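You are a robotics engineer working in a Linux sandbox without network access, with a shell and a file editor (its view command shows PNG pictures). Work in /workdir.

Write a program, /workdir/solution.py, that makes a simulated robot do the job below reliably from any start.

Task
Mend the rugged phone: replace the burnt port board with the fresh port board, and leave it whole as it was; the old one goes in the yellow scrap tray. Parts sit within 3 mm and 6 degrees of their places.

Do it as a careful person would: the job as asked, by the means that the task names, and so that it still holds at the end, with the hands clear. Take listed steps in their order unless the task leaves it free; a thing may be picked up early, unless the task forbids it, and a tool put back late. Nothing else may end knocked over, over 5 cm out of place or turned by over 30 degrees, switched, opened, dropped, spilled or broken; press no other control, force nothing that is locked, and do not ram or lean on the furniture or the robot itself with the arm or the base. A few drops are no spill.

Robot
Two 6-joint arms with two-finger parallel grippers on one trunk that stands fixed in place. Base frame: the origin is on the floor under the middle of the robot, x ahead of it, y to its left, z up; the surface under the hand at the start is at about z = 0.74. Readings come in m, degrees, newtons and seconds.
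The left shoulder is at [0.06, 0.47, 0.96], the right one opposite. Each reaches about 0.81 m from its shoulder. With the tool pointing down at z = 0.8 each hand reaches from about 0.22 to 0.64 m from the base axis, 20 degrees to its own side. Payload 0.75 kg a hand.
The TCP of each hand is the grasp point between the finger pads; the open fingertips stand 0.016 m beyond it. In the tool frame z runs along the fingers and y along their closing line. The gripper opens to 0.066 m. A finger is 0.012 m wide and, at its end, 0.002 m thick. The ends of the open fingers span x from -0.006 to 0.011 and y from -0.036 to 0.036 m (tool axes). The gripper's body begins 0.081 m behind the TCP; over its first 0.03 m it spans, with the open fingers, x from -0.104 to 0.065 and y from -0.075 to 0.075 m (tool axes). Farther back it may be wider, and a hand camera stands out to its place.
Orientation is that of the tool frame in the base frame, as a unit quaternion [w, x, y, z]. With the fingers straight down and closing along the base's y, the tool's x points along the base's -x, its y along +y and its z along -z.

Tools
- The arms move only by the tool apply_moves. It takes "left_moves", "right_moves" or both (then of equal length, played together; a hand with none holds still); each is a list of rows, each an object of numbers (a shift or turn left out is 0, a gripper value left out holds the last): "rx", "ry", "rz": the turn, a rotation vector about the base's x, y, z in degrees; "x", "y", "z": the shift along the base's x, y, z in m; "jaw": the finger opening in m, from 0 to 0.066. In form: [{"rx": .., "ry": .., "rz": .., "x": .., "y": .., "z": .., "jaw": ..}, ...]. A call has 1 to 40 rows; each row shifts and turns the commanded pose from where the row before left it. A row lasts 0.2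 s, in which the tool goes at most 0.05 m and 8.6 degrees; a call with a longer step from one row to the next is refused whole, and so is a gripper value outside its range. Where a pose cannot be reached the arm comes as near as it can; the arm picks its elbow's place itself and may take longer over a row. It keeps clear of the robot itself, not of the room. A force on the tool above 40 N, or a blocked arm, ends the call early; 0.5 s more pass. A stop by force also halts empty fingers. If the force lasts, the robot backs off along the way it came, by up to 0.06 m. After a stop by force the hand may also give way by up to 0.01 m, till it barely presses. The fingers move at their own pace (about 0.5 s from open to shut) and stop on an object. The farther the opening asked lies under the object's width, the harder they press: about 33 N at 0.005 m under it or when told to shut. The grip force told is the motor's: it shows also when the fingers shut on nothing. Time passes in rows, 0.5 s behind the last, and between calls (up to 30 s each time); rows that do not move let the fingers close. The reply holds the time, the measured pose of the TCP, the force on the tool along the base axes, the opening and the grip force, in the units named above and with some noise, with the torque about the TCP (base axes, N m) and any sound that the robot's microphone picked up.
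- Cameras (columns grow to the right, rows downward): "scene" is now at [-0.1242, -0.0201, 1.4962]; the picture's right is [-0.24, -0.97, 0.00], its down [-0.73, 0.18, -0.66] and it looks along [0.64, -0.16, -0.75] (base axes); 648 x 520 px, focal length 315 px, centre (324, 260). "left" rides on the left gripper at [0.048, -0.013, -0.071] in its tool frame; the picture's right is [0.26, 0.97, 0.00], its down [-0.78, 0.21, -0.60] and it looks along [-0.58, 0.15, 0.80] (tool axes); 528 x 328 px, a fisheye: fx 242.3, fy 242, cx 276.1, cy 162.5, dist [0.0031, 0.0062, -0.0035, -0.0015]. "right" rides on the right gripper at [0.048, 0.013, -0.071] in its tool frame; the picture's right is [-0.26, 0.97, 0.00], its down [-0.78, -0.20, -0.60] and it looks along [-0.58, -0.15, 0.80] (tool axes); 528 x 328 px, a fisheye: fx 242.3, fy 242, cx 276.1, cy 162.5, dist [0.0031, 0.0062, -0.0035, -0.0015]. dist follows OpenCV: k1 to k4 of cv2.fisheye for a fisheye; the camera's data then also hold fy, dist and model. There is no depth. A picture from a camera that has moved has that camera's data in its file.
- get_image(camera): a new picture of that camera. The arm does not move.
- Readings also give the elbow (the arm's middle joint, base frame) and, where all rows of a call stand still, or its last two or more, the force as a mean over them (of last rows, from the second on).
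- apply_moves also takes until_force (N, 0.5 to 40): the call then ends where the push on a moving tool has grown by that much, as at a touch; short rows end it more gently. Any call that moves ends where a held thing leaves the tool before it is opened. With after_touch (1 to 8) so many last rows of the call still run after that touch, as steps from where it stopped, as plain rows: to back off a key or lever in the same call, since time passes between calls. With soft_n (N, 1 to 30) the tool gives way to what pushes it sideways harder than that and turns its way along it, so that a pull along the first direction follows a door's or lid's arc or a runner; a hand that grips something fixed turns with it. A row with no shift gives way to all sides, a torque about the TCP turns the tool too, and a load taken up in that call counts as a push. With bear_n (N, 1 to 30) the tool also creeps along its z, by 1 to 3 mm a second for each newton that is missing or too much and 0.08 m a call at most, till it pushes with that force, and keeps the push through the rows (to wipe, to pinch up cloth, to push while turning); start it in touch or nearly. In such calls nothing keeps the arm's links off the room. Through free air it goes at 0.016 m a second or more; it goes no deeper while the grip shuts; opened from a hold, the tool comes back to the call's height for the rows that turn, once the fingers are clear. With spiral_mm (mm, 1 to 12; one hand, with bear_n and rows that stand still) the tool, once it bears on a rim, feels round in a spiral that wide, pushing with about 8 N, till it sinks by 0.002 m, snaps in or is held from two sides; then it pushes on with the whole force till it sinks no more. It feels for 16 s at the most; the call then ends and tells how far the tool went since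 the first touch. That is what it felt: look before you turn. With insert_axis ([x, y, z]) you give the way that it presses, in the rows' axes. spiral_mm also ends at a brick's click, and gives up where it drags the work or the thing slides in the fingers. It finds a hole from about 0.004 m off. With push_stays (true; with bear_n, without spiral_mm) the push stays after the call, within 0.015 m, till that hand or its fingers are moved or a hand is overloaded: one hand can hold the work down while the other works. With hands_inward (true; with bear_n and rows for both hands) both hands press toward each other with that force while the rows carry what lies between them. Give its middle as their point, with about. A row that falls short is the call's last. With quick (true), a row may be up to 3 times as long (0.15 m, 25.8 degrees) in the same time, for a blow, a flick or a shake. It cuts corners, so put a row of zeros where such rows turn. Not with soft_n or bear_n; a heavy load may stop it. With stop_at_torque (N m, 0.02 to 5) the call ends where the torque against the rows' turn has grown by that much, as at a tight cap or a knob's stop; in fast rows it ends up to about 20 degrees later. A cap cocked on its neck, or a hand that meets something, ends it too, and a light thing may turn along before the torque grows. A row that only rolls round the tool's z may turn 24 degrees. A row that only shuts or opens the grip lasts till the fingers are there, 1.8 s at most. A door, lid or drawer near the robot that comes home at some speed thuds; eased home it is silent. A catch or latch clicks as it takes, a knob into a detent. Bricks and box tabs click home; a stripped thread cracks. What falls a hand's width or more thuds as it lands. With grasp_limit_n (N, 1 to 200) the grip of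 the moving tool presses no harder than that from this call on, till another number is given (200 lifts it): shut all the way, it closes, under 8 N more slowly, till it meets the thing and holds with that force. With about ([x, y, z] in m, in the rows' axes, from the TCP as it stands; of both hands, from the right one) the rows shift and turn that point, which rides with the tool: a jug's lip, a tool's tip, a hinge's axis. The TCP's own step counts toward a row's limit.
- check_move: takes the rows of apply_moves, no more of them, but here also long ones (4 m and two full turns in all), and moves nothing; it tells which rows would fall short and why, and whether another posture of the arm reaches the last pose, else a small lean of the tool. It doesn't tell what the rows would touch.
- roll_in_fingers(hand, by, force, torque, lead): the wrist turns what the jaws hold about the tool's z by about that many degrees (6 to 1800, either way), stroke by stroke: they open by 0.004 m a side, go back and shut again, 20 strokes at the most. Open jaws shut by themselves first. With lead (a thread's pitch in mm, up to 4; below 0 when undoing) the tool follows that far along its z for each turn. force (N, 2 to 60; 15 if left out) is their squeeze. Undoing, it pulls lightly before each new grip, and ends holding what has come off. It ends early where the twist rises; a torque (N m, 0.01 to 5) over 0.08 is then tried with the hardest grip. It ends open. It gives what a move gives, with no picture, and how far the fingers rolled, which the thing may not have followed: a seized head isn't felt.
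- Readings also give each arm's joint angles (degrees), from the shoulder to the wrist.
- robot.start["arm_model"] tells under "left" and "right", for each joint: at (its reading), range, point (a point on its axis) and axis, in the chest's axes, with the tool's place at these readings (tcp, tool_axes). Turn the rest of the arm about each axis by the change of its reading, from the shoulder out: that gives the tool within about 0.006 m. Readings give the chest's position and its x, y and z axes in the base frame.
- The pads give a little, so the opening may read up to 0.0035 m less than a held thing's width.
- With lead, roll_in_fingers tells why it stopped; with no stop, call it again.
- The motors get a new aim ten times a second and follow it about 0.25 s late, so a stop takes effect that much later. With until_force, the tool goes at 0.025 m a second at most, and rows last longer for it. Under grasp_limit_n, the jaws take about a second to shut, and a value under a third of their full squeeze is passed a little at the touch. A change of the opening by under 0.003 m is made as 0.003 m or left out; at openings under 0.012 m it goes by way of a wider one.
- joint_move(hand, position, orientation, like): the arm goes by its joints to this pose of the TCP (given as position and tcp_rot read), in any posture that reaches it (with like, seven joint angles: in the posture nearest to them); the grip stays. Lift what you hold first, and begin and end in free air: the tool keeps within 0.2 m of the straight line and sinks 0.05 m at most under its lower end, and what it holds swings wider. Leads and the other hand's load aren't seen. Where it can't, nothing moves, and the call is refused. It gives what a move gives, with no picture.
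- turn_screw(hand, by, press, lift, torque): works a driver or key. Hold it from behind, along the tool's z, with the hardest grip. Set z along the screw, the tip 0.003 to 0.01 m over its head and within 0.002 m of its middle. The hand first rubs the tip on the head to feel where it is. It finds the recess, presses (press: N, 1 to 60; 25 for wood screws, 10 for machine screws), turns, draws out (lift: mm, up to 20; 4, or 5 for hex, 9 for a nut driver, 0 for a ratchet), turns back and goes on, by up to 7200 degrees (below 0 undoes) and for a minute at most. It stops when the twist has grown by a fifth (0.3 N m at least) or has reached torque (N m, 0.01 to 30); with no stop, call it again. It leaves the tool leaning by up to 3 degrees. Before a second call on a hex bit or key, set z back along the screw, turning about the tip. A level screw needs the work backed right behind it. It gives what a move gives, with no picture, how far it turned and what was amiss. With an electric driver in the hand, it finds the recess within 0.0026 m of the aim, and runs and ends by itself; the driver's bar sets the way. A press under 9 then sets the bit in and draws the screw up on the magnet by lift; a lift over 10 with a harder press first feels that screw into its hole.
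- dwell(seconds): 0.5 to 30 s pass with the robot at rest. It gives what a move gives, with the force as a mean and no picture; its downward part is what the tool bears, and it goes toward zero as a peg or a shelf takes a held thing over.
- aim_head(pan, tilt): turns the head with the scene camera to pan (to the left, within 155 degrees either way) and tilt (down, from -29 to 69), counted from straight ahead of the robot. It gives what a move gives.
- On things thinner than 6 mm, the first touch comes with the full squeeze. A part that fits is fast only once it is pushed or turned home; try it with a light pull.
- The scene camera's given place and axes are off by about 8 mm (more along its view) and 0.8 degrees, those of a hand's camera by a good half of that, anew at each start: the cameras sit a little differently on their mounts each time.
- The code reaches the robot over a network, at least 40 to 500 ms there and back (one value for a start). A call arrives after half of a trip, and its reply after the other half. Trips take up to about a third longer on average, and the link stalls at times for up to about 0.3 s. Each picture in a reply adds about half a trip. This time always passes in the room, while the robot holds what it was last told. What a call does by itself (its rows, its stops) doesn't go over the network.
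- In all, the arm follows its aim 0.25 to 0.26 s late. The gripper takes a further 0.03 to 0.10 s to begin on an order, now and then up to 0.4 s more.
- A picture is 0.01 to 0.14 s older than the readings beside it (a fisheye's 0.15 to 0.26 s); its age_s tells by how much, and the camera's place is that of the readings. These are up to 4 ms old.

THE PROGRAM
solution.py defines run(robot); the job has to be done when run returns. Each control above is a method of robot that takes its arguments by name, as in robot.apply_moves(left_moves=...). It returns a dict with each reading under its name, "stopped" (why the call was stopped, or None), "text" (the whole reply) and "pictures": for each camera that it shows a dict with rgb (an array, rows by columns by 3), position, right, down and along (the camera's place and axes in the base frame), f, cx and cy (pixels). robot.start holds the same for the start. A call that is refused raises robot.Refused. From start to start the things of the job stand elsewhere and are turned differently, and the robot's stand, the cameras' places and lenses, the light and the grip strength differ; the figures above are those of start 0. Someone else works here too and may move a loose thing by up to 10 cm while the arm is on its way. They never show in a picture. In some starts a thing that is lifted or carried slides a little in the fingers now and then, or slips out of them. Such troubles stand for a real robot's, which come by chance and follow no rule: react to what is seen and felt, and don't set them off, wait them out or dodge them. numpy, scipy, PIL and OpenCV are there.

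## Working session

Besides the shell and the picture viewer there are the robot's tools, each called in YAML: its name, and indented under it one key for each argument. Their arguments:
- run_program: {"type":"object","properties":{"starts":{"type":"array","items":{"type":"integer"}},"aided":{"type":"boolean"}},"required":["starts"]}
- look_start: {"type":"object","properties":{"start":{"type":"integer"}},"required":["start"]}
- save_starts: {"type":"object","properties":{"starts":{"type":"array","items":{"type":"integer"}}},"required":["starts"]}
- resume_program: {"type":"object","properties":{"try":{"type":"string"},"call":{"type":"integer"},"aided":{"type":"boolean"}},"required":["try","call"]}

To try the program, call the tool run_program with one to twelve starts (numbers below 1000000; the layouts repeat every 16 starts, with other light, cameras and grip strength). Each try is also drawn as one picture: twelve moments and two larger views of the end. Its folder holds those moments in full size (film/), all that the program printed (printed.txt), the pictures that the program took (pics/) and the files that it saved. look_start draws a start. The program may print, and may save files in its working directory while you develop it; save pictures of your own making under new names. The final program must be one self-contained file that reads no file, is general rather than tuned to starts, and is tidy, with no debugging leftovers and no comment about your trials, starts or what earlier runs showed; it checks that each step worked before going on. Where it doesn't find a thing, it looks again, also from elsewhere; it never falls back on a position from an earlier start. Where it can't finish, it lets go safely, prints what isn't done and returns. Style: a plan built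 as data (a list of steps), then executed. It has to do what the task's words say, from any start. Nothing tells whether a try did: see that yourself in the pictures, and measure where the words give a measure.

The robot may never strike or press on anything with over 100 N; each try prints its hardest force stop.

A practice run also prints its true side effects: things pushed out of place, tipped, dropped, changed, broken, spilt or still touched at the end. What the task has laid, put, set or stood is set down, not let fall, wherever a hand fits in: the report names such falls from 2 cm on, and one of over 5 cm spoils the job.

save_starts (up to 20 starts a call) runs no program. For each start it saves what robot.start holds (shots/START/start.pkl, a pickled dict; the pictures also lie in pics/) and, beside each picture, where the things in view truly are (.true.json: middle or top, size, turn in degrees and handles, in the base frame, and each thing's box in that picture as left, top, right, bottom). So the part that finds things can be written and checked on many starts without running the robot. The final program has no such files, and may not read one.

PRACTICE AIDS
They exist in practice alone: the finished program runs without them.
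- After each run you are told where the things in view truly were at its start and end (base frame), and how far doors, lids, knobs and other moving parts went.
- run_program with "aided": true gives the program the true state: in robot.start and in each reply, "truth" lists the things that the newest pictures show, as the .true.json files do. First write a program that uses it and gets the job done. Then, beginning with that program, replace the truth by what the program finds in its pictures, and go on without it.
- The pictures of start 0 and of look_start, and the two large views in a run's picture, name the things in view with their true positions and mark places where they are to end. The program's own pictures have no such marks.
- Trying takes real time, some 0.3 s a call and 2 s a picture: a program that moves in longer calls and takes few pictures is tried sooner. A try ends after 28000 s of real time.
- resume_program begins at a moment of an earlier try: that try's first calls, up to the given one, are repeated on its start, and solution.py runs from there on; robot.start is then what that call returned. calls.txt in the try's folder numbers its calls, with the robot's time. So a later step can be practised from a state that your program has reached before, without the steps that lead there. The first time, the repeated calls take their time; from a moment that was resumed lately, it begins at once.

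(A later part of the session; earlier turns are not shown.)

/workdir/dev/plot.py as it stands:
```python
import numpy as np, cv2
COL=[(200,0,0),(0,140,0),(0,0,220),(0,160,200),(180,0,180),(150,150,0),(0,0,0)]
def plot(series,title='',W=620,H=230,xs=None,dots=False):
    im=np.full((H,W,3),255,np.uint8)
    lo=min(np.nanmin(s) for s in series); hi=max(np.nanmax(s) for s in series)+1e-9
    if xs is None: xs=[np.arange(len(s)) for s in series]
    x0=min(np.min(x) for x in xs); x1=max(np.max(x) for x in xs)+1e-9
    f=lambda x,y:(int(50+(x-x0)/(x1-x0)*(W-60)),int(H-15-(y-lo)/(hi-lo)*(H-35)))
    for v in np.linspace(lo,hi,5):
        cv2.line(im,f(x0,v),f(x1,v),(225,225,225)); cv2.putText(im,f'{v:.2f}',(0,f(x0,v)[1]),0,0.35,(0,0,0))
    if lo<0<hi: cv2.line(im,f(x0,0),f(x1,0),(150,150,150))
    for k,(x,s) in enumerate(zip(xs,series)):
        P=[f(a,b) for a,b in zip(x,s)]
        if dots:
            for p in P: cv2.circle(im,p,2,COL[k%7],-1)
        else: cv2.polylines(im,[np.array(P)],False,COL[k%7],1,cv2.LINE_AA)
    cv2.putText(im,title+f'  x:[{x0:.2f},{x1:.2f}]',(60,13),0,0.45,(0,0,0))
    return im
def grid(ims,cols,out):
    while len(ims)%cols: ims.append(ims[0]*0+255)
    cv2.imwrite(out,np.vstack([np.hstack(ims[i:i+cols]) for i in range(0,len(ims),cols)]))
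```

```bash
cd /workdir && ls -la . src dev runs && wc -l src/* dev/* && cat src/a_geom.py src/c_model.py
```

```text
.:
total 56
drwxr-xr-x  8 agent agent  4096 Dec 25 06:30 .
drwxr-xr-x 22 root  root   4096 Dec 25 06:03 ..
drwxr-xr-x  2 agent agent  4096 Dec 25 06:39 dev
drwxr-xr-x  2 agent agent  4096 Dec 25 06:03 pics
drwxr-xr-x 12 agent agent  4096 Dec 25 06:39 runs
drwxr-xr-x 18 agent agent  4096 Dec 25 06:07 shots
-rw-r--r--  1 agent agent 24024 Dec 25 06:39 solution.py
drwxr-xr-x  2 agent agent  4096 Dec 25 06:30 src
drwxr-xr-x  3 agent agent  4096 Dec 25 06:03 start0

dev:
total 72
drwxr-xr-x 2 agent agent 4096 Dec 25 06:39 .
drwxr-xr-x 8 agent agent 4096 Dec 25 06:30 ..
-rw-r--r-- 1 agent agent 5437 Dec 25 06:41 dv.py
-rw-r--r-- 1 agent agent 1024 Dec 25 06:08 e1.py
-rw-r--r-- 1 agent agent  582 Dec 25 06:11 e2.py
-rw-r--r-- 1 agent agent  898 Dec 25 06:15 e3.py
-rw-r--r-- 1 agent agent  516 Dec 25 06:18 e4.py
-rw-r--r-- 1 agent agent  873 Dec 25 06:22 e5.py
-rw-r--r-- 1 agent agent  847 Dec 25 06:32 e6.py
-rw-r--r-- 1 agent agent  903 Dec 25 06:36 e7.py
-rw-r--r-- 1 agent agent  859 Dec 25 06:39 e8.py
-rw-r--r-- 1 agent agent 1182 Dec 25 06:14 plot.py
-rw-r--r-- 1 agent agent  690 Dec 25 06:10 sheet.py
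-rw-r--r-- 1 agent agent  992 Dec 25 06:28 vis0.py
-rw-r--r-- 1 agent agent 6515 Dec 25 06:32 xlib.py
-rw-r--r-- 1 agent agent 1430 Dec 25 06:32 xv.py

runs:
total 48
drwxr-xr-x 12 agent agent 4096 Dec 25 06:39 .
drwxr-xr-x  8 agent agent 4096 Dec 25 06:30 ..
drwxr-xr-x  3 agent agent 4096 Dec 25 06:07 002_start1
drwxr-xr-x  4 agent agent 4096 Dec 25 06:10 003_start0
drwxr-xr-x  4 agent agent 4096 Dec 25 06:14 004_start0
drwxr-xr-x  4 agent agent 4096 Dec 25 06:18 005_start0
drwxr-xr-x  4 agent agent 4096 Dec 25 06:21 006_start0
drwxr-xr-x  4 agent agent 4096 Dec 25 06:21 006_start1
drwxr-xr-x  4 agent agent 4096 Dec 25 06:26 007_start0
drwxr-xr-x  4 agent agent 4096 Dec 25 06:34 008_start0
drwxr-xr-x  4 agent agent 4096 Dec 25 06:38 009_start0
drwxr-xr-x  4 agent agent 4096 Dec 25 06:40 010_start0

src:
total 32
drwxr-xr-x 2 agent agent  4096 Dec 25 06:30 .
drwxr-xr-x 8 agent agent  4096 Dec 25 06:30 ..
-rw-r--r-- 1 agent agent  1868 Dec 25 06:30 a_geom.py
-rw-r--r-- 1 agent agent 12584 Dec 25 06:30 b_vision.py
-rw-r--r-- 1 agent agent   768 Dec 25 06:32 c_model.py
   72 src/a_geom.py
  241 src/b_vision.py
   12 src/c_model.py
   90 dev/dv.py
   22 dev/e1.py
   17 dev/e2.py
   19 dev/e3.py
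   12 dev/e4.py
   17 dev/e5.py
   20 dev/e6.py
   16 dev/e7.py
   18 dev/e8.py
   21 dev/plot.py
   16 dev/sheet.py
   18 dev/vis0.py
  114 dev/xlib.py
   23 dev/xv.py
  748 total
import cv2
import numpy as np
from scipy.spatial.transform import Rotation

MM = 0.001
DEG = np.pi / 180


# ---------------------------------------------------------------- poses

def pose(position=(0, 0, 0), rotation=None):
    """A rigid pose as a 4 x 4 matrix."""
    out = np.eye(4)
    out[:3, 3] = position
    if rotation is not None:
        out[:3, :3] = rotation
    return out


def turn(axis, degrees):
    return Rotation.from_euler(axis, degrees, degrees=True).as_matrix()


def flat_pose(x, y, z, yaw=0.0):
    return pose((x, y, z), turn("z", yaw))


def inverse(t):
    return pose(-t[:3, :3].T @ t[:3, 3], t[:3, :3].T)


def apply(t, points):
    return np.asarray(points) @ t[:3, :3].T + t[:3, 3]


def nudge(step):
    """The pose of a shift and a rotation vector, six numbers in all."""
    return pose(step[:3], Rotation.from_rotvec(step[3:]).as_matrix())


def as_step(t):
    return np.r_[t[:3, 3], Rotation.from_matrix(t[:3, :3]).as_rotvec()]


def gap(target, actual):
    """Shift and rotation vector, along the outer axes, from one pose to another."""
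    rotation = Rotation.from_matrix(target[:3, :3] @ actual[:3, :3].T)
    return np.r_[target[:3, 3] - actual[:3, 3], rotation.as_rotvec()]


def shifted(t, step):
    """A pose shifted along the outer axes and, with six numbers, turned about them."""
    rotation = t[:3, :3] if len(step) == 3 else nudge(step)[:3, :3] @ t[:3, :3]
    return pose(t[:3, 3] + step[:3], rotation)


def yaw_of(t):
    return np.degrees(np.arctan2(t[1, 0], t[0, 0]))


def tilt_of(t):
    return np.degrees(np.arccos(np.clip(t[2, 2], -1, 1)))


def wrap(degrees):
    return (degrees + 180) % 360 - 180


def spread(shift_mm, turn_deg):
    """Standard deviations of a pose; each argument is one number or three."""
    return np.r_[np.broadcast_to(shift_mm, 3) * MM, np.broadcast_to(turn_deg, 3) * DEG]


DARK_LEVEL = 15.0
LENS_CIRCLE = 264
SIDE_SHADE = 0.5
FAINT_STEP = 0.16
EDGE_NOISE = 1.0
COLOUR_WEIGHT = np.eye(3) - 0.5 / 3
COLOURS = {"bench": (120, 150, 130), "blue": (60, 80, 130), "black": (45, 47, 48), "orange": (200, 105, 45), "steel": (175, 180, 180),
           "green": (25, 95, 50), "gold": (190, 150, 60), "rest": (165, 165, 160), "yellow": (170, 145, 20)}
HOLDER = [(0, 0, 116, 200, 6.5, 0, 10, "blue", "foot")] + [(sx * 51, sy * 93, 6, 6, 3, 10, 10.5, "steel") for sx in (-1, 1) for sy in (-1, 1)]
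PHONE = [(0, 0, 76, 160, 7, 10, 17, "black", "foot"), (0, -61.3, 76, 37.5, 8, 17, 27.8, "black"), (6.7, -60.7, 47, 22.5, 6, 27.8, 28.3, "orange")]
COVER = [(0, 0, 76, 122, 6, 0, 13.5, "orange", "foot"), (0, -7.8, 23, 51, 3.3, 13.5, 22.3, "black", "foot")]
```

```bash
cd /workdir && cat src/b_vision.py
```

```text
# ---------------------------------------------------------------- pictures

class View:
    """One picture with its lens and the camera's pose."""

    def __init__(self, picture):
        self.rgb = np.ascontiguousarray(picture["rgb"])
        self.focal = np.array([picture["f"], picture.get("fy", picture["f"])])
        self.centre = np.array([picture["cx"], picture["cy"]])
        self.dist = picture.get("dist") if picture.get("model") == "fisheye" else None
        axes = np.array([picture["right"], picture["down"], picture["along"]]).T
        self.told = pose(picture["position"], Rotation.from_matrix(axes).as_matrix())
        self.pose = self.told.copy()
        self.tone = np.log(self.rgb.astype(np.float32) + DARK_LEVEL)
        self.clear = np.ones(self.rgb.shape[:2], np.uint8)
        if self.dist is not None:
            v, u = np.indices(self.clear.shape)
            self.clear[np.hypot(u - self.centre[0], v - self.centre[1]) > LENS_CIRCLE] = 0

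    def _bend(self, angle):
        k, a2 = self.dist, angle * angle
        return 1 + a2 * (k[0] + a2 * (k[1] + a2 * (k[2] + a2 * k[3])))

    def pixels(self, points):
        """Pixels of points given in the camera's frame."""
        xy, z = points[..., :2], points[..., 2:]
        if self.dist is None:
            return self.centre + self.focal * xy / np.maximum(z, 1e-6)
        radius = np.linalg.norm(xy, axis=-1, keepdims=True) + 1e-12
        angle = np.arctan2(radius, z)
        return self.centre + self.focal * xy / radius * angle * self._bend(angle)

    def project(self, points):
        return self.pixels(apply(inverse(self.pose), points))

    def rays(self, pixels):
        """Unit directions of pixels, in the camera's frame."""
        xy = (np.asarray(pixels, float) - self.centre) / self.focal
        radius = np.linalg.norm(xy, axis=-1, keepdims=True) + 1e-12
        angle = np.arctan(radius) if self.dist is None else radius
        for _ in range(0 if self.dist is None else 4):
            angle = radius / self._bend(angle)
        return np.concatenate([np.sin(angle) * xy / radius, np.cos(angle)], -1)

    def on_level(self, pixels, z):
        """Where the rays of pixels meet the level at height z."""
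        rays = self.rays(pixels) @ self.pose[:3, :3].T
        return self.pose[:3, 3] + rays * (z - self.pose[2, 3]) / np.minimum(rays[..., 2:], -1e-3)

    def sees(self, pixels):
        return sample(self.clear, pixels, cv2.INTER_NEAREST) > 0


def sample(image, pixels, mode=cv2.INTER_LINEAR):
    """The image's values at an array of pixel places; zero outside of it."""
    flat = np.asarray(pixels, np.float32).reshape(-1, 2)
    padded = np.zeros(((len(flat) // 1024 + 1) * 1024, 2), np.float32)
    padded[:len(flat)] = flat
    values = cv2.remap(image, padded.reshape(-1, 1024, 2), None, mode)
    values = values.reshape(len(padded), *image.shape[2:])[:len(flat)]
    return values.reshape(*np.shape(pixels)[:-1], *image.shape[2:])


# ---------------------------------------------------------------- shapes and their edges

def outline(width, length, radius, counts):
    """Points and tangents round a rectangle with rounded corners."""
    points, tangents = [], []
    half = np.array([width, length]) / 2
    for side in range(4):
        out = np.array([np.cos(side * np.pi / 2), np.sin(side * np.pi / 2)]).round()
        along = np.array([-out[1], out[0]])
        run = abs(along) @ half - radius
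        for s in (np.arange(counts[side % 2]) + 0.5) / max(counts[side % 2], 1) * 2 - 1:
            points.append(out * half + along * run * s)
            tangents.append(along)
        for a in (np.arange(counts[2]) + 0.5) / max(counts[2], 1) * np.pi / 2:
            points.append((out + along) * (half - radius) + radius * (out * np.cos(a) + along * np.sin(a)))
            tangents.append(along * np.cos(a) - out * np.sin(a))
    return np.array(points), np.array(tangents)


class Shape:
    """A solid built of upright blocks: x, y, width, length, corner radius, bottom, top (mm), colour."""

    def __init__(self, blocks, spacing=2.0, counts=None):
        self.blocks = np.array([block[:7] for block in blocks], float) * MM
        self.colours = np.array([COLOURS[block[7]] for block in blocks], float)
        self.counts = counts or [
            [int(round(run / spacing)) for run in (b[3] - 2 * b[4], b[2] - 2 * b[4], b[4] * np.pi / 2)]
            for b in blocks]
        points, tangents, owners = [], [], []
        for index, (x, y, width, length, radius, bottom, top) in enumerate(self.blocks):
            if "plain" in blocks[index][8:]:
                continue
            ring, along = outline(width, length, radius, self.counts[index])
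            for z in (top, bottom) if "foot" in blocks[index][8:] else (top,):
                points.append(np.c_[ring + (x, y), np.full(len(ring), z)])
                tangents.append(np.c_[along, np.zeros(len(ring))])
                owners.append(np.full(len(ring), index))
        self.points, self.tangents, self.owners = map(np.concatenate, (points, tangents, owners))

    def cast(self, origin, rays):
        """Distance and colour of what each ray meets first."""
        x, y, width, length, radius, bottom, top = self.blocks.T
        half = np.c_[width, length, top - bottom] / 2
        start = origin - np.c_[x, y, (top + bottom) / 2]
        rays = np.where(abs(rays) < 1e-9, 1e-9, rays)
        middle, reach = -start / rays[:, None], half / abs(rays)[:, None]
        enter, leave = middle - reach, (middle + reach).min(-1)
        depth, level = enter.max(-1), enter.argmax(-1) == 2
        depth[(depth > leave) | (leave < 0)] = np.inf
        i, j = np.nonzero(np.isfinite(depth))
        hit = start[j, :2] + rays[i, :2] * depth[i, j, None]
        inner = half[j, :2] - radius[j, None]
        corner = (abs(hit) > inner).all(1) & (np.linalg.norm(abs(hit) - inner, axis=1) > radius[j])
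        i, j, off = i[corner], j[corner], (hit - np.sign(hit) * inner)[corner]
        a, b = (rays[i, :2] ** 2).sum(1), (off * rays[i, :2]).sum(1)
        root = b * b - a * ((off ** 2).sum(1) - radius[j] ** 2)
        farther = depth[i, j] - (b + np.sqrt(np.maximum(root, 0))) / a
        depth[i, j] = np.where((root > 0) & (b < 0) & (farther < leave[i, j]), farther, np.inf)
        level[i, j] = False
        rows, first = np.arange(len(rays)), depth.argmin(1)
        return depth[rows, first], self.colours[first] * np.where(level[rows, first], 1, SIDE_SHADE)[:, None]


class Body:
    """A shape at a pose in the work frame."""

    def __init__(self, shape, at):
        self.shape, self.pose = shape, at


def cast(view, bodies, pixels):
    """Distance and colour that the bodies, or the bench behind them, show at some pixels."""
    rays = view.rays(pixels)
    depth, colour = np.full(len(rays), np.inf), np.tile(np.array(COLOURS["bench"], float), (len(rays), 1))
    for body in bodies:
        camera = inverse(body.pose) @ view.pose
        d, c = body.shape.cast(camera[:3, 3], rays @ camera[:3, :3].T)
        colour[d < depth] = c[d < depth]
        depth = np.minimum(depth, d)
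    return depth, colour


class Edges:
    """The edge points of a body that a view should show, with the step in colour across each."""

    def __init__(self, view, body, bodies):
        local = inverse(view.pose) @ body.pose
        points = apply(local, body.shape.points)
        pixels = view.pixels(points)
        index = np.nonzero(view.sees(pixels))[0]
        points, pixels = points[index], pixels[index]
        along = view.pixels(points + body.shape.tangents[index] @ local[:3, :3].T * 0.1 * MM) - pixels
        normals = along[:, ::-1] * (1, -1) / (np.linalg.norm(along, axis=1, keepdims=True) + 1e-12)
        depth, colour = cast(view, bodies, np.vstack([pixels, pixels + normals, pixels - normals]))
        tones = np.log(colour + DARK_LEVEL).reshape(3, -1, 3)
        steps = (tones[1] - tones[2]) @ COLOUR_WEIGHT
        size = np.linalg.norm(steps, axis=1)
        keep = (depth[:len(index)] > np.linalg.norm(points, axis=1) - 0.3 * MM) & (size > FAINT_STEP)
        self.index, self.pixels, self.normals = index[keep], pixels[keep], normals[keep]
        self.points = body.shape.points[self.index]
        self.sizes = size[keep]
        self.filters = (steps[keep] / size[keep, None]) @ COLOUR_WEIGHT

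    def find(self, view, reach):
        """Seek each edge along its normal; notes its place and how strong it is there."""
        offsets = np.arange(-2 * reach - 4, 2 * reach + 5) / 2
        across = self.pixels[:, None] + offsets[:, None] * self.normals[:, None]
        along = self.normals[:, None, ::-1] * (1, -1)
        tones = sum(sample(view.tone, across + s * along) for s in (-1, 0, 1)) / 3
        line = np.einsum("nkc,nc->nk", tones, self.filters)
        clear = view.sees(across)
        rise = (line[:, 4:] + line[:, 3:-1] - line[:, 1:-3] - line[:, :-4]) * 0.75
        rise[~(clear[:, 4:] & clear[:, :-4])] = 0
        offsets = offsets[2:-2]
        peak = (rise[:, 1:-1] >= rise[:, 2:]) & (rise[:, 1:-1] > rise[:, :-2])
        merit = np.minimum(rise[:, 1:-1] / self.sizes[:, None], 0.8) * (1 - 0.4 * abs(offsets[1:-1]) / reach)
        rows, best = np.arange(len(rise)), np.where(peak, merit, -1).argmax(1) + 1
        low, top, high = rise[rows, best - 1], rise[rows, best], rise[rows, best + 1]
        fine = np.clip((high - low) / np.maximum(2 * (2 * top - low - high), 1e-6), -1, 1) / 2
        self.targets = self.pixels + (offsets[best] + fine)[:, None] * self.normals
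        strong = peak[rows, best - 1] & (top > 0.2 * self.sizes) & (top > FAINT_STEP / 2)
        self.weights = strong * np.clip(top / 0.5, 0, 1)

    def errors(self, view, body):
        return ((view.project(apply(body.pose, self.points)) - self.targets) * self.normals).sum(1)


def slopes(view, local, points, normals):
    """How far points move along their normals in the picture as their frame is nudged."""
    seen = apply(local, points)
    pixels = view.pixels(seen)
    rates = np.stack([((view.pixels(seen + axis * 1e-6) - pixels) * normals).sum(1) / 1e-6
                      for axis in local[:3, :3].T], 1)
    return np.c_[rates, np.cross(points, rates)]


def fit(view, bodies, loose, reaches=(6, 4, 2, 2)):
    """Move the camera and bodies in loose, each within its spread, till the edges meet the picture's.

    Returns, for each body, the share of its edge points that agree and the number in sight.
    """
    things = list(loose)
    priors = [thing.pose.copy() for thing in things]
    sigma = np.concatenate([np.maximum(loose[thing], 1e-7) for thing in things])
    for reach in reaches:
        edges = {body: Edges(view, body, bodies) for body in bodies}
        for e in edges.values():
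            e.find(view, reach)
        for width in (reach, reach / 2, max(reach / 3, 0.8), max(reach / 4, 0.6)):
            matrix = np.diag(sigma ** -2)
            vector = np.concatenate([as_step(inverse(p) @ t.pose) for p, t in zip(priors, things)]) / sigma ** 2
            for body, e in edges.items():
                errors = e.errors(view, body)
                rows = np.zeros((len(errors), len(sigma)))
                local = inverse(view.pose) @ body.pose
                for k, thing in enumerate(things):
                    if thing is body:
                        rows[:, 6 * k:6 * k + 6] = slopes(view, local, e.points, e.normals)
                    elif thing is view:
                        rows[:, 6 * k:6 * k + 6] = -slopes(view, np.eye(4), apply(local, e.points), e.normals)
                weights = e.weights / (1 + (errors / width) ** 2) ** 2 / EDGE_NOISE ** 2
                matrix += rows.T @ (rows * weights[:, None])
                vector += rows.T @ (errors * weights)
            for thing, step in zip(things, -np.linalg.solve(matrix, vector).reshape(-1, 6)):
                thing.pose = thing.pose @ nudge(step)
    agree = {body: (abs(e.errors(view, body)) < 1.2) & (e.weights > 0) for body, e in edges.items()}
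    return {body: (a.sum() / max(len(a), 1), len(a)) for body, a in agree.items()}


def edge_scores(view, edges, pixels, blur):
    """How well the picture shows these edges at each of several sets of pixel places."""
    tone = cv2.GaussianBlur(view.tone, (0, 0), blur)
    step = edges.normals * blur * 1.3
    rise = np.einsum("knc,nc->kn", sample(tone, pixels + step) - sample(tone, pixels - step), edges.filters)
    clear = view.sees(pixels + 1.5 * step) & view.sees(pixels - 1.5 * step)
    return (np.clip(rise / edges.sizes, -0.3, 0.6) * clear).sum(1)
```

```bash
cd /workdir && cat dev/xlib.py dev/xv.py dev/dv.py
```

```text
import numpy as np, cv2, pickle, os
from scipy.spatial.transform import Rotation as Rot
np.set_printoptions(precision=4, suppress=True, linewidth=160)
def q2R(q): return Rot.from_quat([q[1],q[2],q[3],q[0]]).as_matrix()
def Rz(a): return Rot.from_euler('z',a,degrees=True).as_matrix()
def Ry(a): return Rot.from_euler('y',a,degrees=True).as_matrix()
def Rx(a): return Rot.from_euler('x',a,degrees=True).as_matrix()
DOWN=np.diag([-1.,1,-1])
def tool(yaw=0,pitch=0,roll=0):
    # pitch>0: fingers lean forward (along tool -x)
    return Rz(yaw)@Ry(-pitch)@Rx(roll)@DOWN
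class X:
    def __init__(s,robot):
        s.r=robot; s.last=robot.start; s.log=[]; s.n=0
        s.cmd={h:[np.array(s.last[h+'_position']),q2R(s.last[h+'_tcp_rot'])] for h in ('left','right')}
    def pose(s,h): return np.array(s.last[h+'_position']),q2R(s.last[h+'_tcp_rot'])
    def note(s,r,tag,h='right'):
        s.last=r; s.n+=1
        p,R=s.pose(h)
        e=Rot.from_matrix(R@s.cmd[h][1].T).as_rotvec(degrees=True)
        print(f"[{s.n}] {tag} t={r['time']} p={p} p-cmd={(p-s.cmd[h][0])*1000} rot-cmd={e.round(2)} F={r[h+'_force']} T={r[h+'_ft_torque']} w={r[h+'_grip_width']} g={r[h+'_grip_force']} stop={r['stopped']} pics={list(r.get('pictures',{}))}")
        extra=[l for l in r['text'].split('\n') if not l.startswith(('left_','right_','time','chest','head'))]
        if extra: print('    ',extra)
        s.log.append((tag,r,{k:[a.copy() for a in v] for k,v in s.cmd.items()}))
    def rows(s,h,p,R,step=0.03,ang=6,jaw=None,hold=0):
        p0,R0=s.cmd[h]
        d=np.array(p)-p0; rv=Rot.from_matrix(R@R0.T).as_rotvec(degrees=True)
        n=int(max(1,np.ceil(np.linalg.norm(d)/step),np.ceil(np.linalg.norm(rv)/ang)))
        row=dict(zip(['x','y','z','rx','ry','rz'],map(float,np.r_[d,rv]/n)))
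        if jaw is not None: row['jaw']=jaw
        return [dict(row) for _ in range(n)]+[{'x':0.0} for _ in range(hold)]
    def go(s,h,p,R=None,step=0.03,ang=6,jaw=None,hold=0,tag='go',**kw):
        if R is None: R=s.cmd[h][1]
        rows=s.rows(h,p,R,step,ang,jaw,hold)
        s.cmd[h]=[np.array(p,float),R]
        while rows:
            r=s.r.apply_moves(**{h+'_moves':rows[:40]},**kw); rows=rows[40:]
            s.note(r,tag,h)
            if r['stopped']: break
        return r
    def pic(s,cam,tag='pic'):
        r=s.r.get_image(camera=cam)
        s.log.append((tag,r,{k:[a.copy() for a in v] for k,v in s.cmd.items()}))
        return r
    def save(s,name='log.pkl'):
        pickle.dump(s.log,open(name,'wb'))
CAM={'right':(np.array([0.048,0.013,-0.071]),np.array([-0.58,-0.15,0.80])),'left':(np.array([0.048,-0.013,-0.071]),np.array([-0.58,0.15,0.80]))}
def aim(h,target,dist,R):
    c,a=CAM[h]
    return np.array(target)-R@(c+a*dist)
class Arm:
    def __init__(s,start,h):
        m=start['arm_model'][h]; k=[0,1,3,4,5,6]; s.k=k
        s.at=np.radians(np.array(m['at'])[k]); s.pt=np.array(m['point'])[k]+np.array(start['chest position']); ax=np.array(m['axis'])[k]; s.ax=ax/np.linalg.norm(ax,axis=1,keepdims=True)
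        s.tcp=np.array(m['tcp'])+np.array(start['chest position']); s.R=Rot.from_matrix(np.array(m['tool_axes']).T).as_matrix(); s.rng=np.radians(np.array(m['range'])[k])
    def fk(s,q):
        R=np.eye(3); t=np.zeros(3); A=[];P=[]
        for i in range(6):
            A.append(R@s.ax[i]); P.append(R@s.pt[i]+t)
            Ri=Rot.from_rotvec(s.ax[i]*(q[i]-s.at[i])).as_matrix()
            t=t+R@(s.pt[i]-Ri@s.pt[i]); R=R@Ri
        p=R@s.tcp+t; A=np.array(A); P=np.array(P)
        return p,R@s.R,np.vstack([np.cross(A,p-P).T,A.T])
    def ik(s,p,R,q):
        q=np.array(q,float)
        for _ in range(40):
            p0,R0,J=s.fk(q); e=np.r_[p-p0,Rot.from_matrix(R@R0.T).as_rotvec()]
            d=np.linalg.solve(J.T@J+1e-6*np.eye(6),J.T@e); q+=d*min(1,0.3/max(abs(d).max(),1e-9))
            if abs(d).max()<1e-7: break
        return q
class C(X):
    """dead-band compensating control of the right arm"""
    def __init__(s,robot):
        X.__init__(s,robot); s.A=Arm(robot.start,'right'); s.h='right'
        s.qc=s.q(); s.b=np.zeros(6); s.d=np.radians([0.3,0.75,0.25,0.15,0.05,0.25]); s.quiet=False
    def q(s): return readq(s.A,s.last)
    def send(s,qs,jaw=None,hold=1,tag='go',**kw):
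        rows=[]
        for q in qs:
            p,R,_=s.A.fk(q); rows+=s.rows('right',p,R,0.045,8,jaw); s.cmd['right']=[p,R]; s.qc=q
        rows+=[{'x':0.0}]*hold
        while rows:
            r=s.r.apply_moves(right_moves=rows[:40],**kw); rows=rows[40:]
            s.last=r
            if 'reach' in r['text'] or r['stopped']: print('   !!',tag,r['stopped'],[l for l in r['text'].split('\n') if 'reach' in l])
            if r['stopped']: break
        s.log.append((tag,r,{k:[a.copy() for a in v] for k,v in s.cmd.items()}))
        return r
    def ident(s):
        q0=s.q(); v=np.radians([2,2,3,2,2,2]); e=[]
        for sg in (1,-1,1,-1):
            s.send([q0+sg*v*0.5,q0+sg*v],hold=1); e.append(s.q()-s.qc)
        e=np.array(e); print('ident',np.degrees(e).round(2))
        s.b=(e[2]+e[3])/2; s.d=(e[3]-e[2])/2
    def move(s,p,R,step=0.02,ang=6,jaw=None,hold=1,tag='move',**kw):
        p=np.array(p,float); q=s.q(); p0,R0,_=s.A.fk(q); rv=Rot.from_matrix(R@R0.T).as_rotvec()
        n=int(max(1,np.ceil(np.linalg.norm(p-p0)/step),np.ceil(np.degrees(np.linalg.norm(rv))/ang)))
        qs=[q]
        for i in range(1,n+1): qs.append(s.A.ik(p0+(p-p0)*i/n,Rot.from_rotvec(rv*i/n).as_matrix()@R0,qs[-1]))
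        assert max(q[1] for q in qs)<np.radians(67.5) and min(q[2] for q in qs)>np.radians(25),('reach',np.degrees(qs))
        qs=np.array(qs); sg=np.clip(np.diff(qs,axis=0)/np.radians(0.03),-1,1)
        out=[qs[0]-s.b+sg[0]*s.d*0.8]+[qs[i+1]-s.b+sg[i]*s.d for i in range(n)]
        r=s.send(out,jaw,hold,tag,**kw)
        q1=s.q(); moved=(abs(q1-q)>np.radians(0.15))&(np.sign(q1-q)==sg[-1])
        s.b=s.b+moved*(q1-qs[-1])*0.3
        p1,R1=s.pose('right')
        if not s.quiet: print(tag,f"t={r['time']} d={np.linalg.norm(p-p0)*1e3:.1f} err",((p1-p)*1e3).round(1),Rot.from_matrix(R1@R.T).as_rotvec(degrees=True).round(2),'dq',np.degrees(q1-qs[-1]).round(2),'F',r['right_force'],'w',r['right_grip_width'])
        return r

def readq(A,r):
    q0=np.radians(np.array(r['right_joint angles'])[A.k]); p,R,J=A.fk(q0)
    e=np.r_[np.array(r['right_position'])-p,Rot.from_matrix(q2R(r['right_tcp_rot'])@R.T).as_rotvec()]
    W=1/np.r_[[0.0001]*3,[0.0008]*3]
    return q0+np.linalg.lstsq(np.vstack([J*W[:,None],np.eye(6)/0.0005]),np.r_[e*W,np.zeros(6)],rcond=None)[0]
def snap(view,bodies,rng=40,blur=2.5):
    sh=np.stack(np.meshgrid(np.arange(-rng,rng+1,2),np.arange(-rng,rng+1,2)),-1).reshape(-1,1,2)
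    sc=0;px=[]
    for b in bodies:
        e=Edges(view,b,bodies); sc=sc+edge_scores(view,e,e.pixels+sh,blur); px.append(e.pixels)
    m=np.vstack(px).mean(0); a,b=view.rays(m+sh[sc.argmax(),0]),view.rays(m)
    view.pose=view.pose@nudge(np.r_[0,0,0,np.cross(a,b)])
class V(C):
    def __init__(s,robot):
        C.__init__(s,robot); s.corr=np.array([-6e-3,3e-3,2e-3,2.5*DEG,-1.1*DEG,-6*DEG])
        s.M=nudge(np.array([48.1,12.75,-70.5,-25.7,-33.3,100.78])/[1e3,1e3,1e3,57.3,57.3,57.3])@nudge(np.r_[-0.2e-3,-2.9e-3,2e-3,0,0,0])
        s.corr=gap(shifted(pose(*s.pose('right'))@s.M,s.corr)@inverse(s.M),pose(*s.pose('right')))
    def true(s): return shifted(pose(*s.pose('right')),s.corr)
    def look(s,B,tag='pic'):
        v=View(s.pic('right',tag)['pictures']['right']); v.pose=s.true()@s.M
        snap(v,B,30); q=fit(v,B,{v:spread(10,3)},(10,6,4,2))
        s.corr=gap(v.pose@inverse(s.M),pose(*s.pose('right'))); T=s.true()
        print(tag,'true',(T[:3,3]*1e3).round(1),'corr',(s.corr/spread(1,1)).round(1),[(round(float(a),2),n) for a,n in q.values()])
        return v
    def to(s,p,R,**kw):
        T=shifted(pose(p,R),-s.corr); return s.move(T[:3,3],T[:3,:3],**kw)
    def jaw(s,w,**kw):
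        s.note(s.r.apply_moves(right_moves=[{'jaw':w},{'x':0.0},{'x':0.0}],**kw),'jaw')
import sys,pickle,glob,time; sys.path.insert(0,'/workdir/dev')
from plot import *
for f in ('a_geom','c_model','b_vision'): exec(open(f'/workdir/src/{f}.py').read())
np.set_printoptions(precision=3, suppress=True, linewidth=170)
def draw(view,bodies,sc=2,crop=None,dots=True,gamma=1.0,flip=True):
    im=(255*(view.rgb[...,::-1]/255.)**gamma).astype(np.uint8)
    im=cv2.resize(im,None,fx=sc,fy=sc,interpolation=cv2.INTER_CUBIC)
    if dots:
      for b in bodies:
        e=Edges(view,b,bodies); e.find(view,2); er=e.errors(view,b)
        for p,w,r in zip(e.pixels,e.weights,er):
            cv2.circle(im,tuple((((p+0.5)*sc-0.5)*16).round().astype(int)),14,(0,255,0) if w>0 and abs(r)<0.7 else (0,255,255) if w>0 and abs(r)<1.2 else (255,0,255),-1,cv2.LINE_AA,4)
    if crop is not None:
        x0,y0,x1,y1=[int(c*sc) for c in crop]; im=im[y0:y1,x0:x1]
    return np.ascontiguousarray(im[::-1,::-1]) if flip else im
def ortho(view,T,xr,yr,z,res=0.15,gamma=1.0,step=10):
    xs=np.arange(xr[0],xr[1],res); ys=np.arange(yr[1],yr[0],-res)
    X,Y=np.meshgrid(xs,ys); P=apply(T,np.stack([X,Y,X*0+z],-1)*MM)
    im=sample(view.rgb,view.project(P),cv2.INTER_CUBIC)[...,::-1]
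    im=np.ascontiguousarray((255*(im/255.)**gamma).astype(np.uint8))
    for x in range(int(np.ceil(xr[0]/step))*step,int(xr[1]),step):
        u=int(round((x-xr[0])/res)); cv2.putText(im,str(x),(u+2,12),0,0.4,(0,255,255)); cv2.line(im,(u,0),(u,8),(0,255,255))
        for y in range(int(np.ceil(yr[0]/step))*step,int(yr[1]),step):
            v=int(round((yr[1]-y)/res)); cv2.putText(im,str(y),(2,v-2),0,0.4,(0,255,255)); cv2.drawMarker(im,(u,v),(0,255,255),0,5)
    return im
def logviews(path):
    out=[]; last=None
    for tag,r,c in pickle.load(open(path,'rb')):
        if 'right_position' in r: last=r
        if 'pictures' in r and 'right' in r['pictures'] and 'right_position' not in r:
            v=View(r['pictures']['right']); v.read=last; v.tag=tag; v.truth=r.get('truth'); out.append(v)
    return out
def snap(view,bodies,rng=40,blur=2.5):
    """coarse: turn the camera so that the edges meet"""
    sh=np.stack(np.meshgrid(np.arange(-rng,rng+1,2),np.arange(-rng,rng+1,2)),-1).reshape(-1,1,2)
    sc=0;px=[]
    for b in bodies:
        e=Edges(view,b,bodies); sc=sc+edge_scores(view,e,e.pixels+sh,blur); px.append(e.pixels)
    m=np.vstack(px).mean(0); a,b=view.rays(m+sh[sc.argmax(),0]),view.rays(m)
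    view.pose=view.pose@nudge(np.r_[0,0,0,np.cross(a,b)])
from scipy.optimize import least_squares
def bundle(V,build,P,free,reaches=(8,5,3,2,2),verbose=True):
    """build(P,counts)-> {name:(blocks)}; each view has .scene(P)-> list of (name,pose). Fits P[free] and camera poses."""
    for reach in reaches:
        S={n:Shape(b) for n,b in build(P).items()}
        obs=[]
        for v in V:
            names=[n for n,_ in v.scene(P)]; B=[Body(S[n],T) for n,T in v.scene(P)]
            if not getattr(v,'fixed',False): fit(v,B,{v:spread(20,6)},(reach,))
            o=[]
            for b in B:
                e=Edges(v,b,B); e.find(v,reach); o.append(e)
            obs.append(o)
        def res(P,poses):
            S2={n:Shape(b,counts=S[n].counts) for n,b in build(P).items()}
            out=[]
            for v,o,T in zip(V,obs,poses):
                Ti=inverse(T)
                out.append(np.concatenate([((v.pixels(apply(Ti@Tb,S2[n].points[e.index]))-e.targets)*e.normals).sum(1) for (n,Tb),e in zip(v.scene(P),o)]))
            return out
        w0=[np.concatenate([e.weights for e in o]) for o in obs]
        for width in (reach,reach/2,max(reach/3,.7),max(reach/4,.5)):
            poses=[v.pose for v in V]; r0=res(P,poses); JP=[]
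            for k in free:
                Q=dict(P); Q[k]+=0.01; JP.append([(a-b)/0.01 for a,b in zip(res(Q,poses),r0)])
            JC=[]
            for k in range(6):
                d=np.zeros(6); d[k]=1e-5; JC.append([(a-b)/1e-5 for a,b in zip(res(P,[T@nudge(d) for T in poses]),r0)])
            n=len(free); N=n+6*len(V); H=np.diag(np.r_[np.full(n,0.3),np.tile(spread(20,6)**-2.,len(V))]); g=np.zeros(N)
            for i,v in enumerate(V):
                J=np.array([j[i] for j in JP]+[j[i]*(0 if getattr(v,'fixed',False) else 1) for j in JC]).T; w=w0[i]/(1+(r0[i]/width)**2)**2; ix=np.r_[np.arange(n),n+6*i+np.arange(6)]
                H[np.ix_(ix,ix)]+=J.T@(J*w[:,None]); g[ix]+=J.T@(w*r0[i])
            d=-np.linalg.solve(H,g)
            for k,x in zip(free,d): P[k]+=x
            for i,v in enumerate(V): v.pose=v.pose@nudge(d[n+6*i:n+6*i+6])
        r=np.concatenate(r0); w=np.concatenate(w0)>0
        if verbose: print('reach',reach,'median',np.median(abs(r[w])).round(3),'inl',((abs(r)<0.7)&w).mean().round(3))
    sd=np.sqrt(np.diag(np.linalg.inv(H)))
    print(', '.join(f'{k}={P[k]:.2f}±{s:.2f}' for k,s in zip(free,sd)))
    return P
def bodies_of(v,build,P):
    S={n:Shape(b) for n,b in build(P).items()}; return [Body(S[n],T) for n,T in v.scene(P)]
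def zoom(rgb,box,sc,gamma=0.5,step=20):
    x0,y0,x1,y1=box
    im=(255*(rgb[y0:y1,x0:x1,::-1]/255.)**gamma).astype(np.uint8); im=cv2.resize(im,None,fx=sc,fy=sc,interpolation=cv2.INTER_CUBIC)
    for x in range(-(-x0//step)*step,x1,step):
        u=int((x-x0+0.5)*sc); cv2.putText(im,str(x),(u+2,12),0,0.4,(0,255,255))
        for y in range(-(-y0//step)*step,y1,step):
            v=int((y-y0+0.5)*sc); cv2.putText(im,str(y),(2,v-2),0,0.4,(0,255,255)); cv2.drawMarker(im,(u,v),(0,255,255),0,5)
    return im
```

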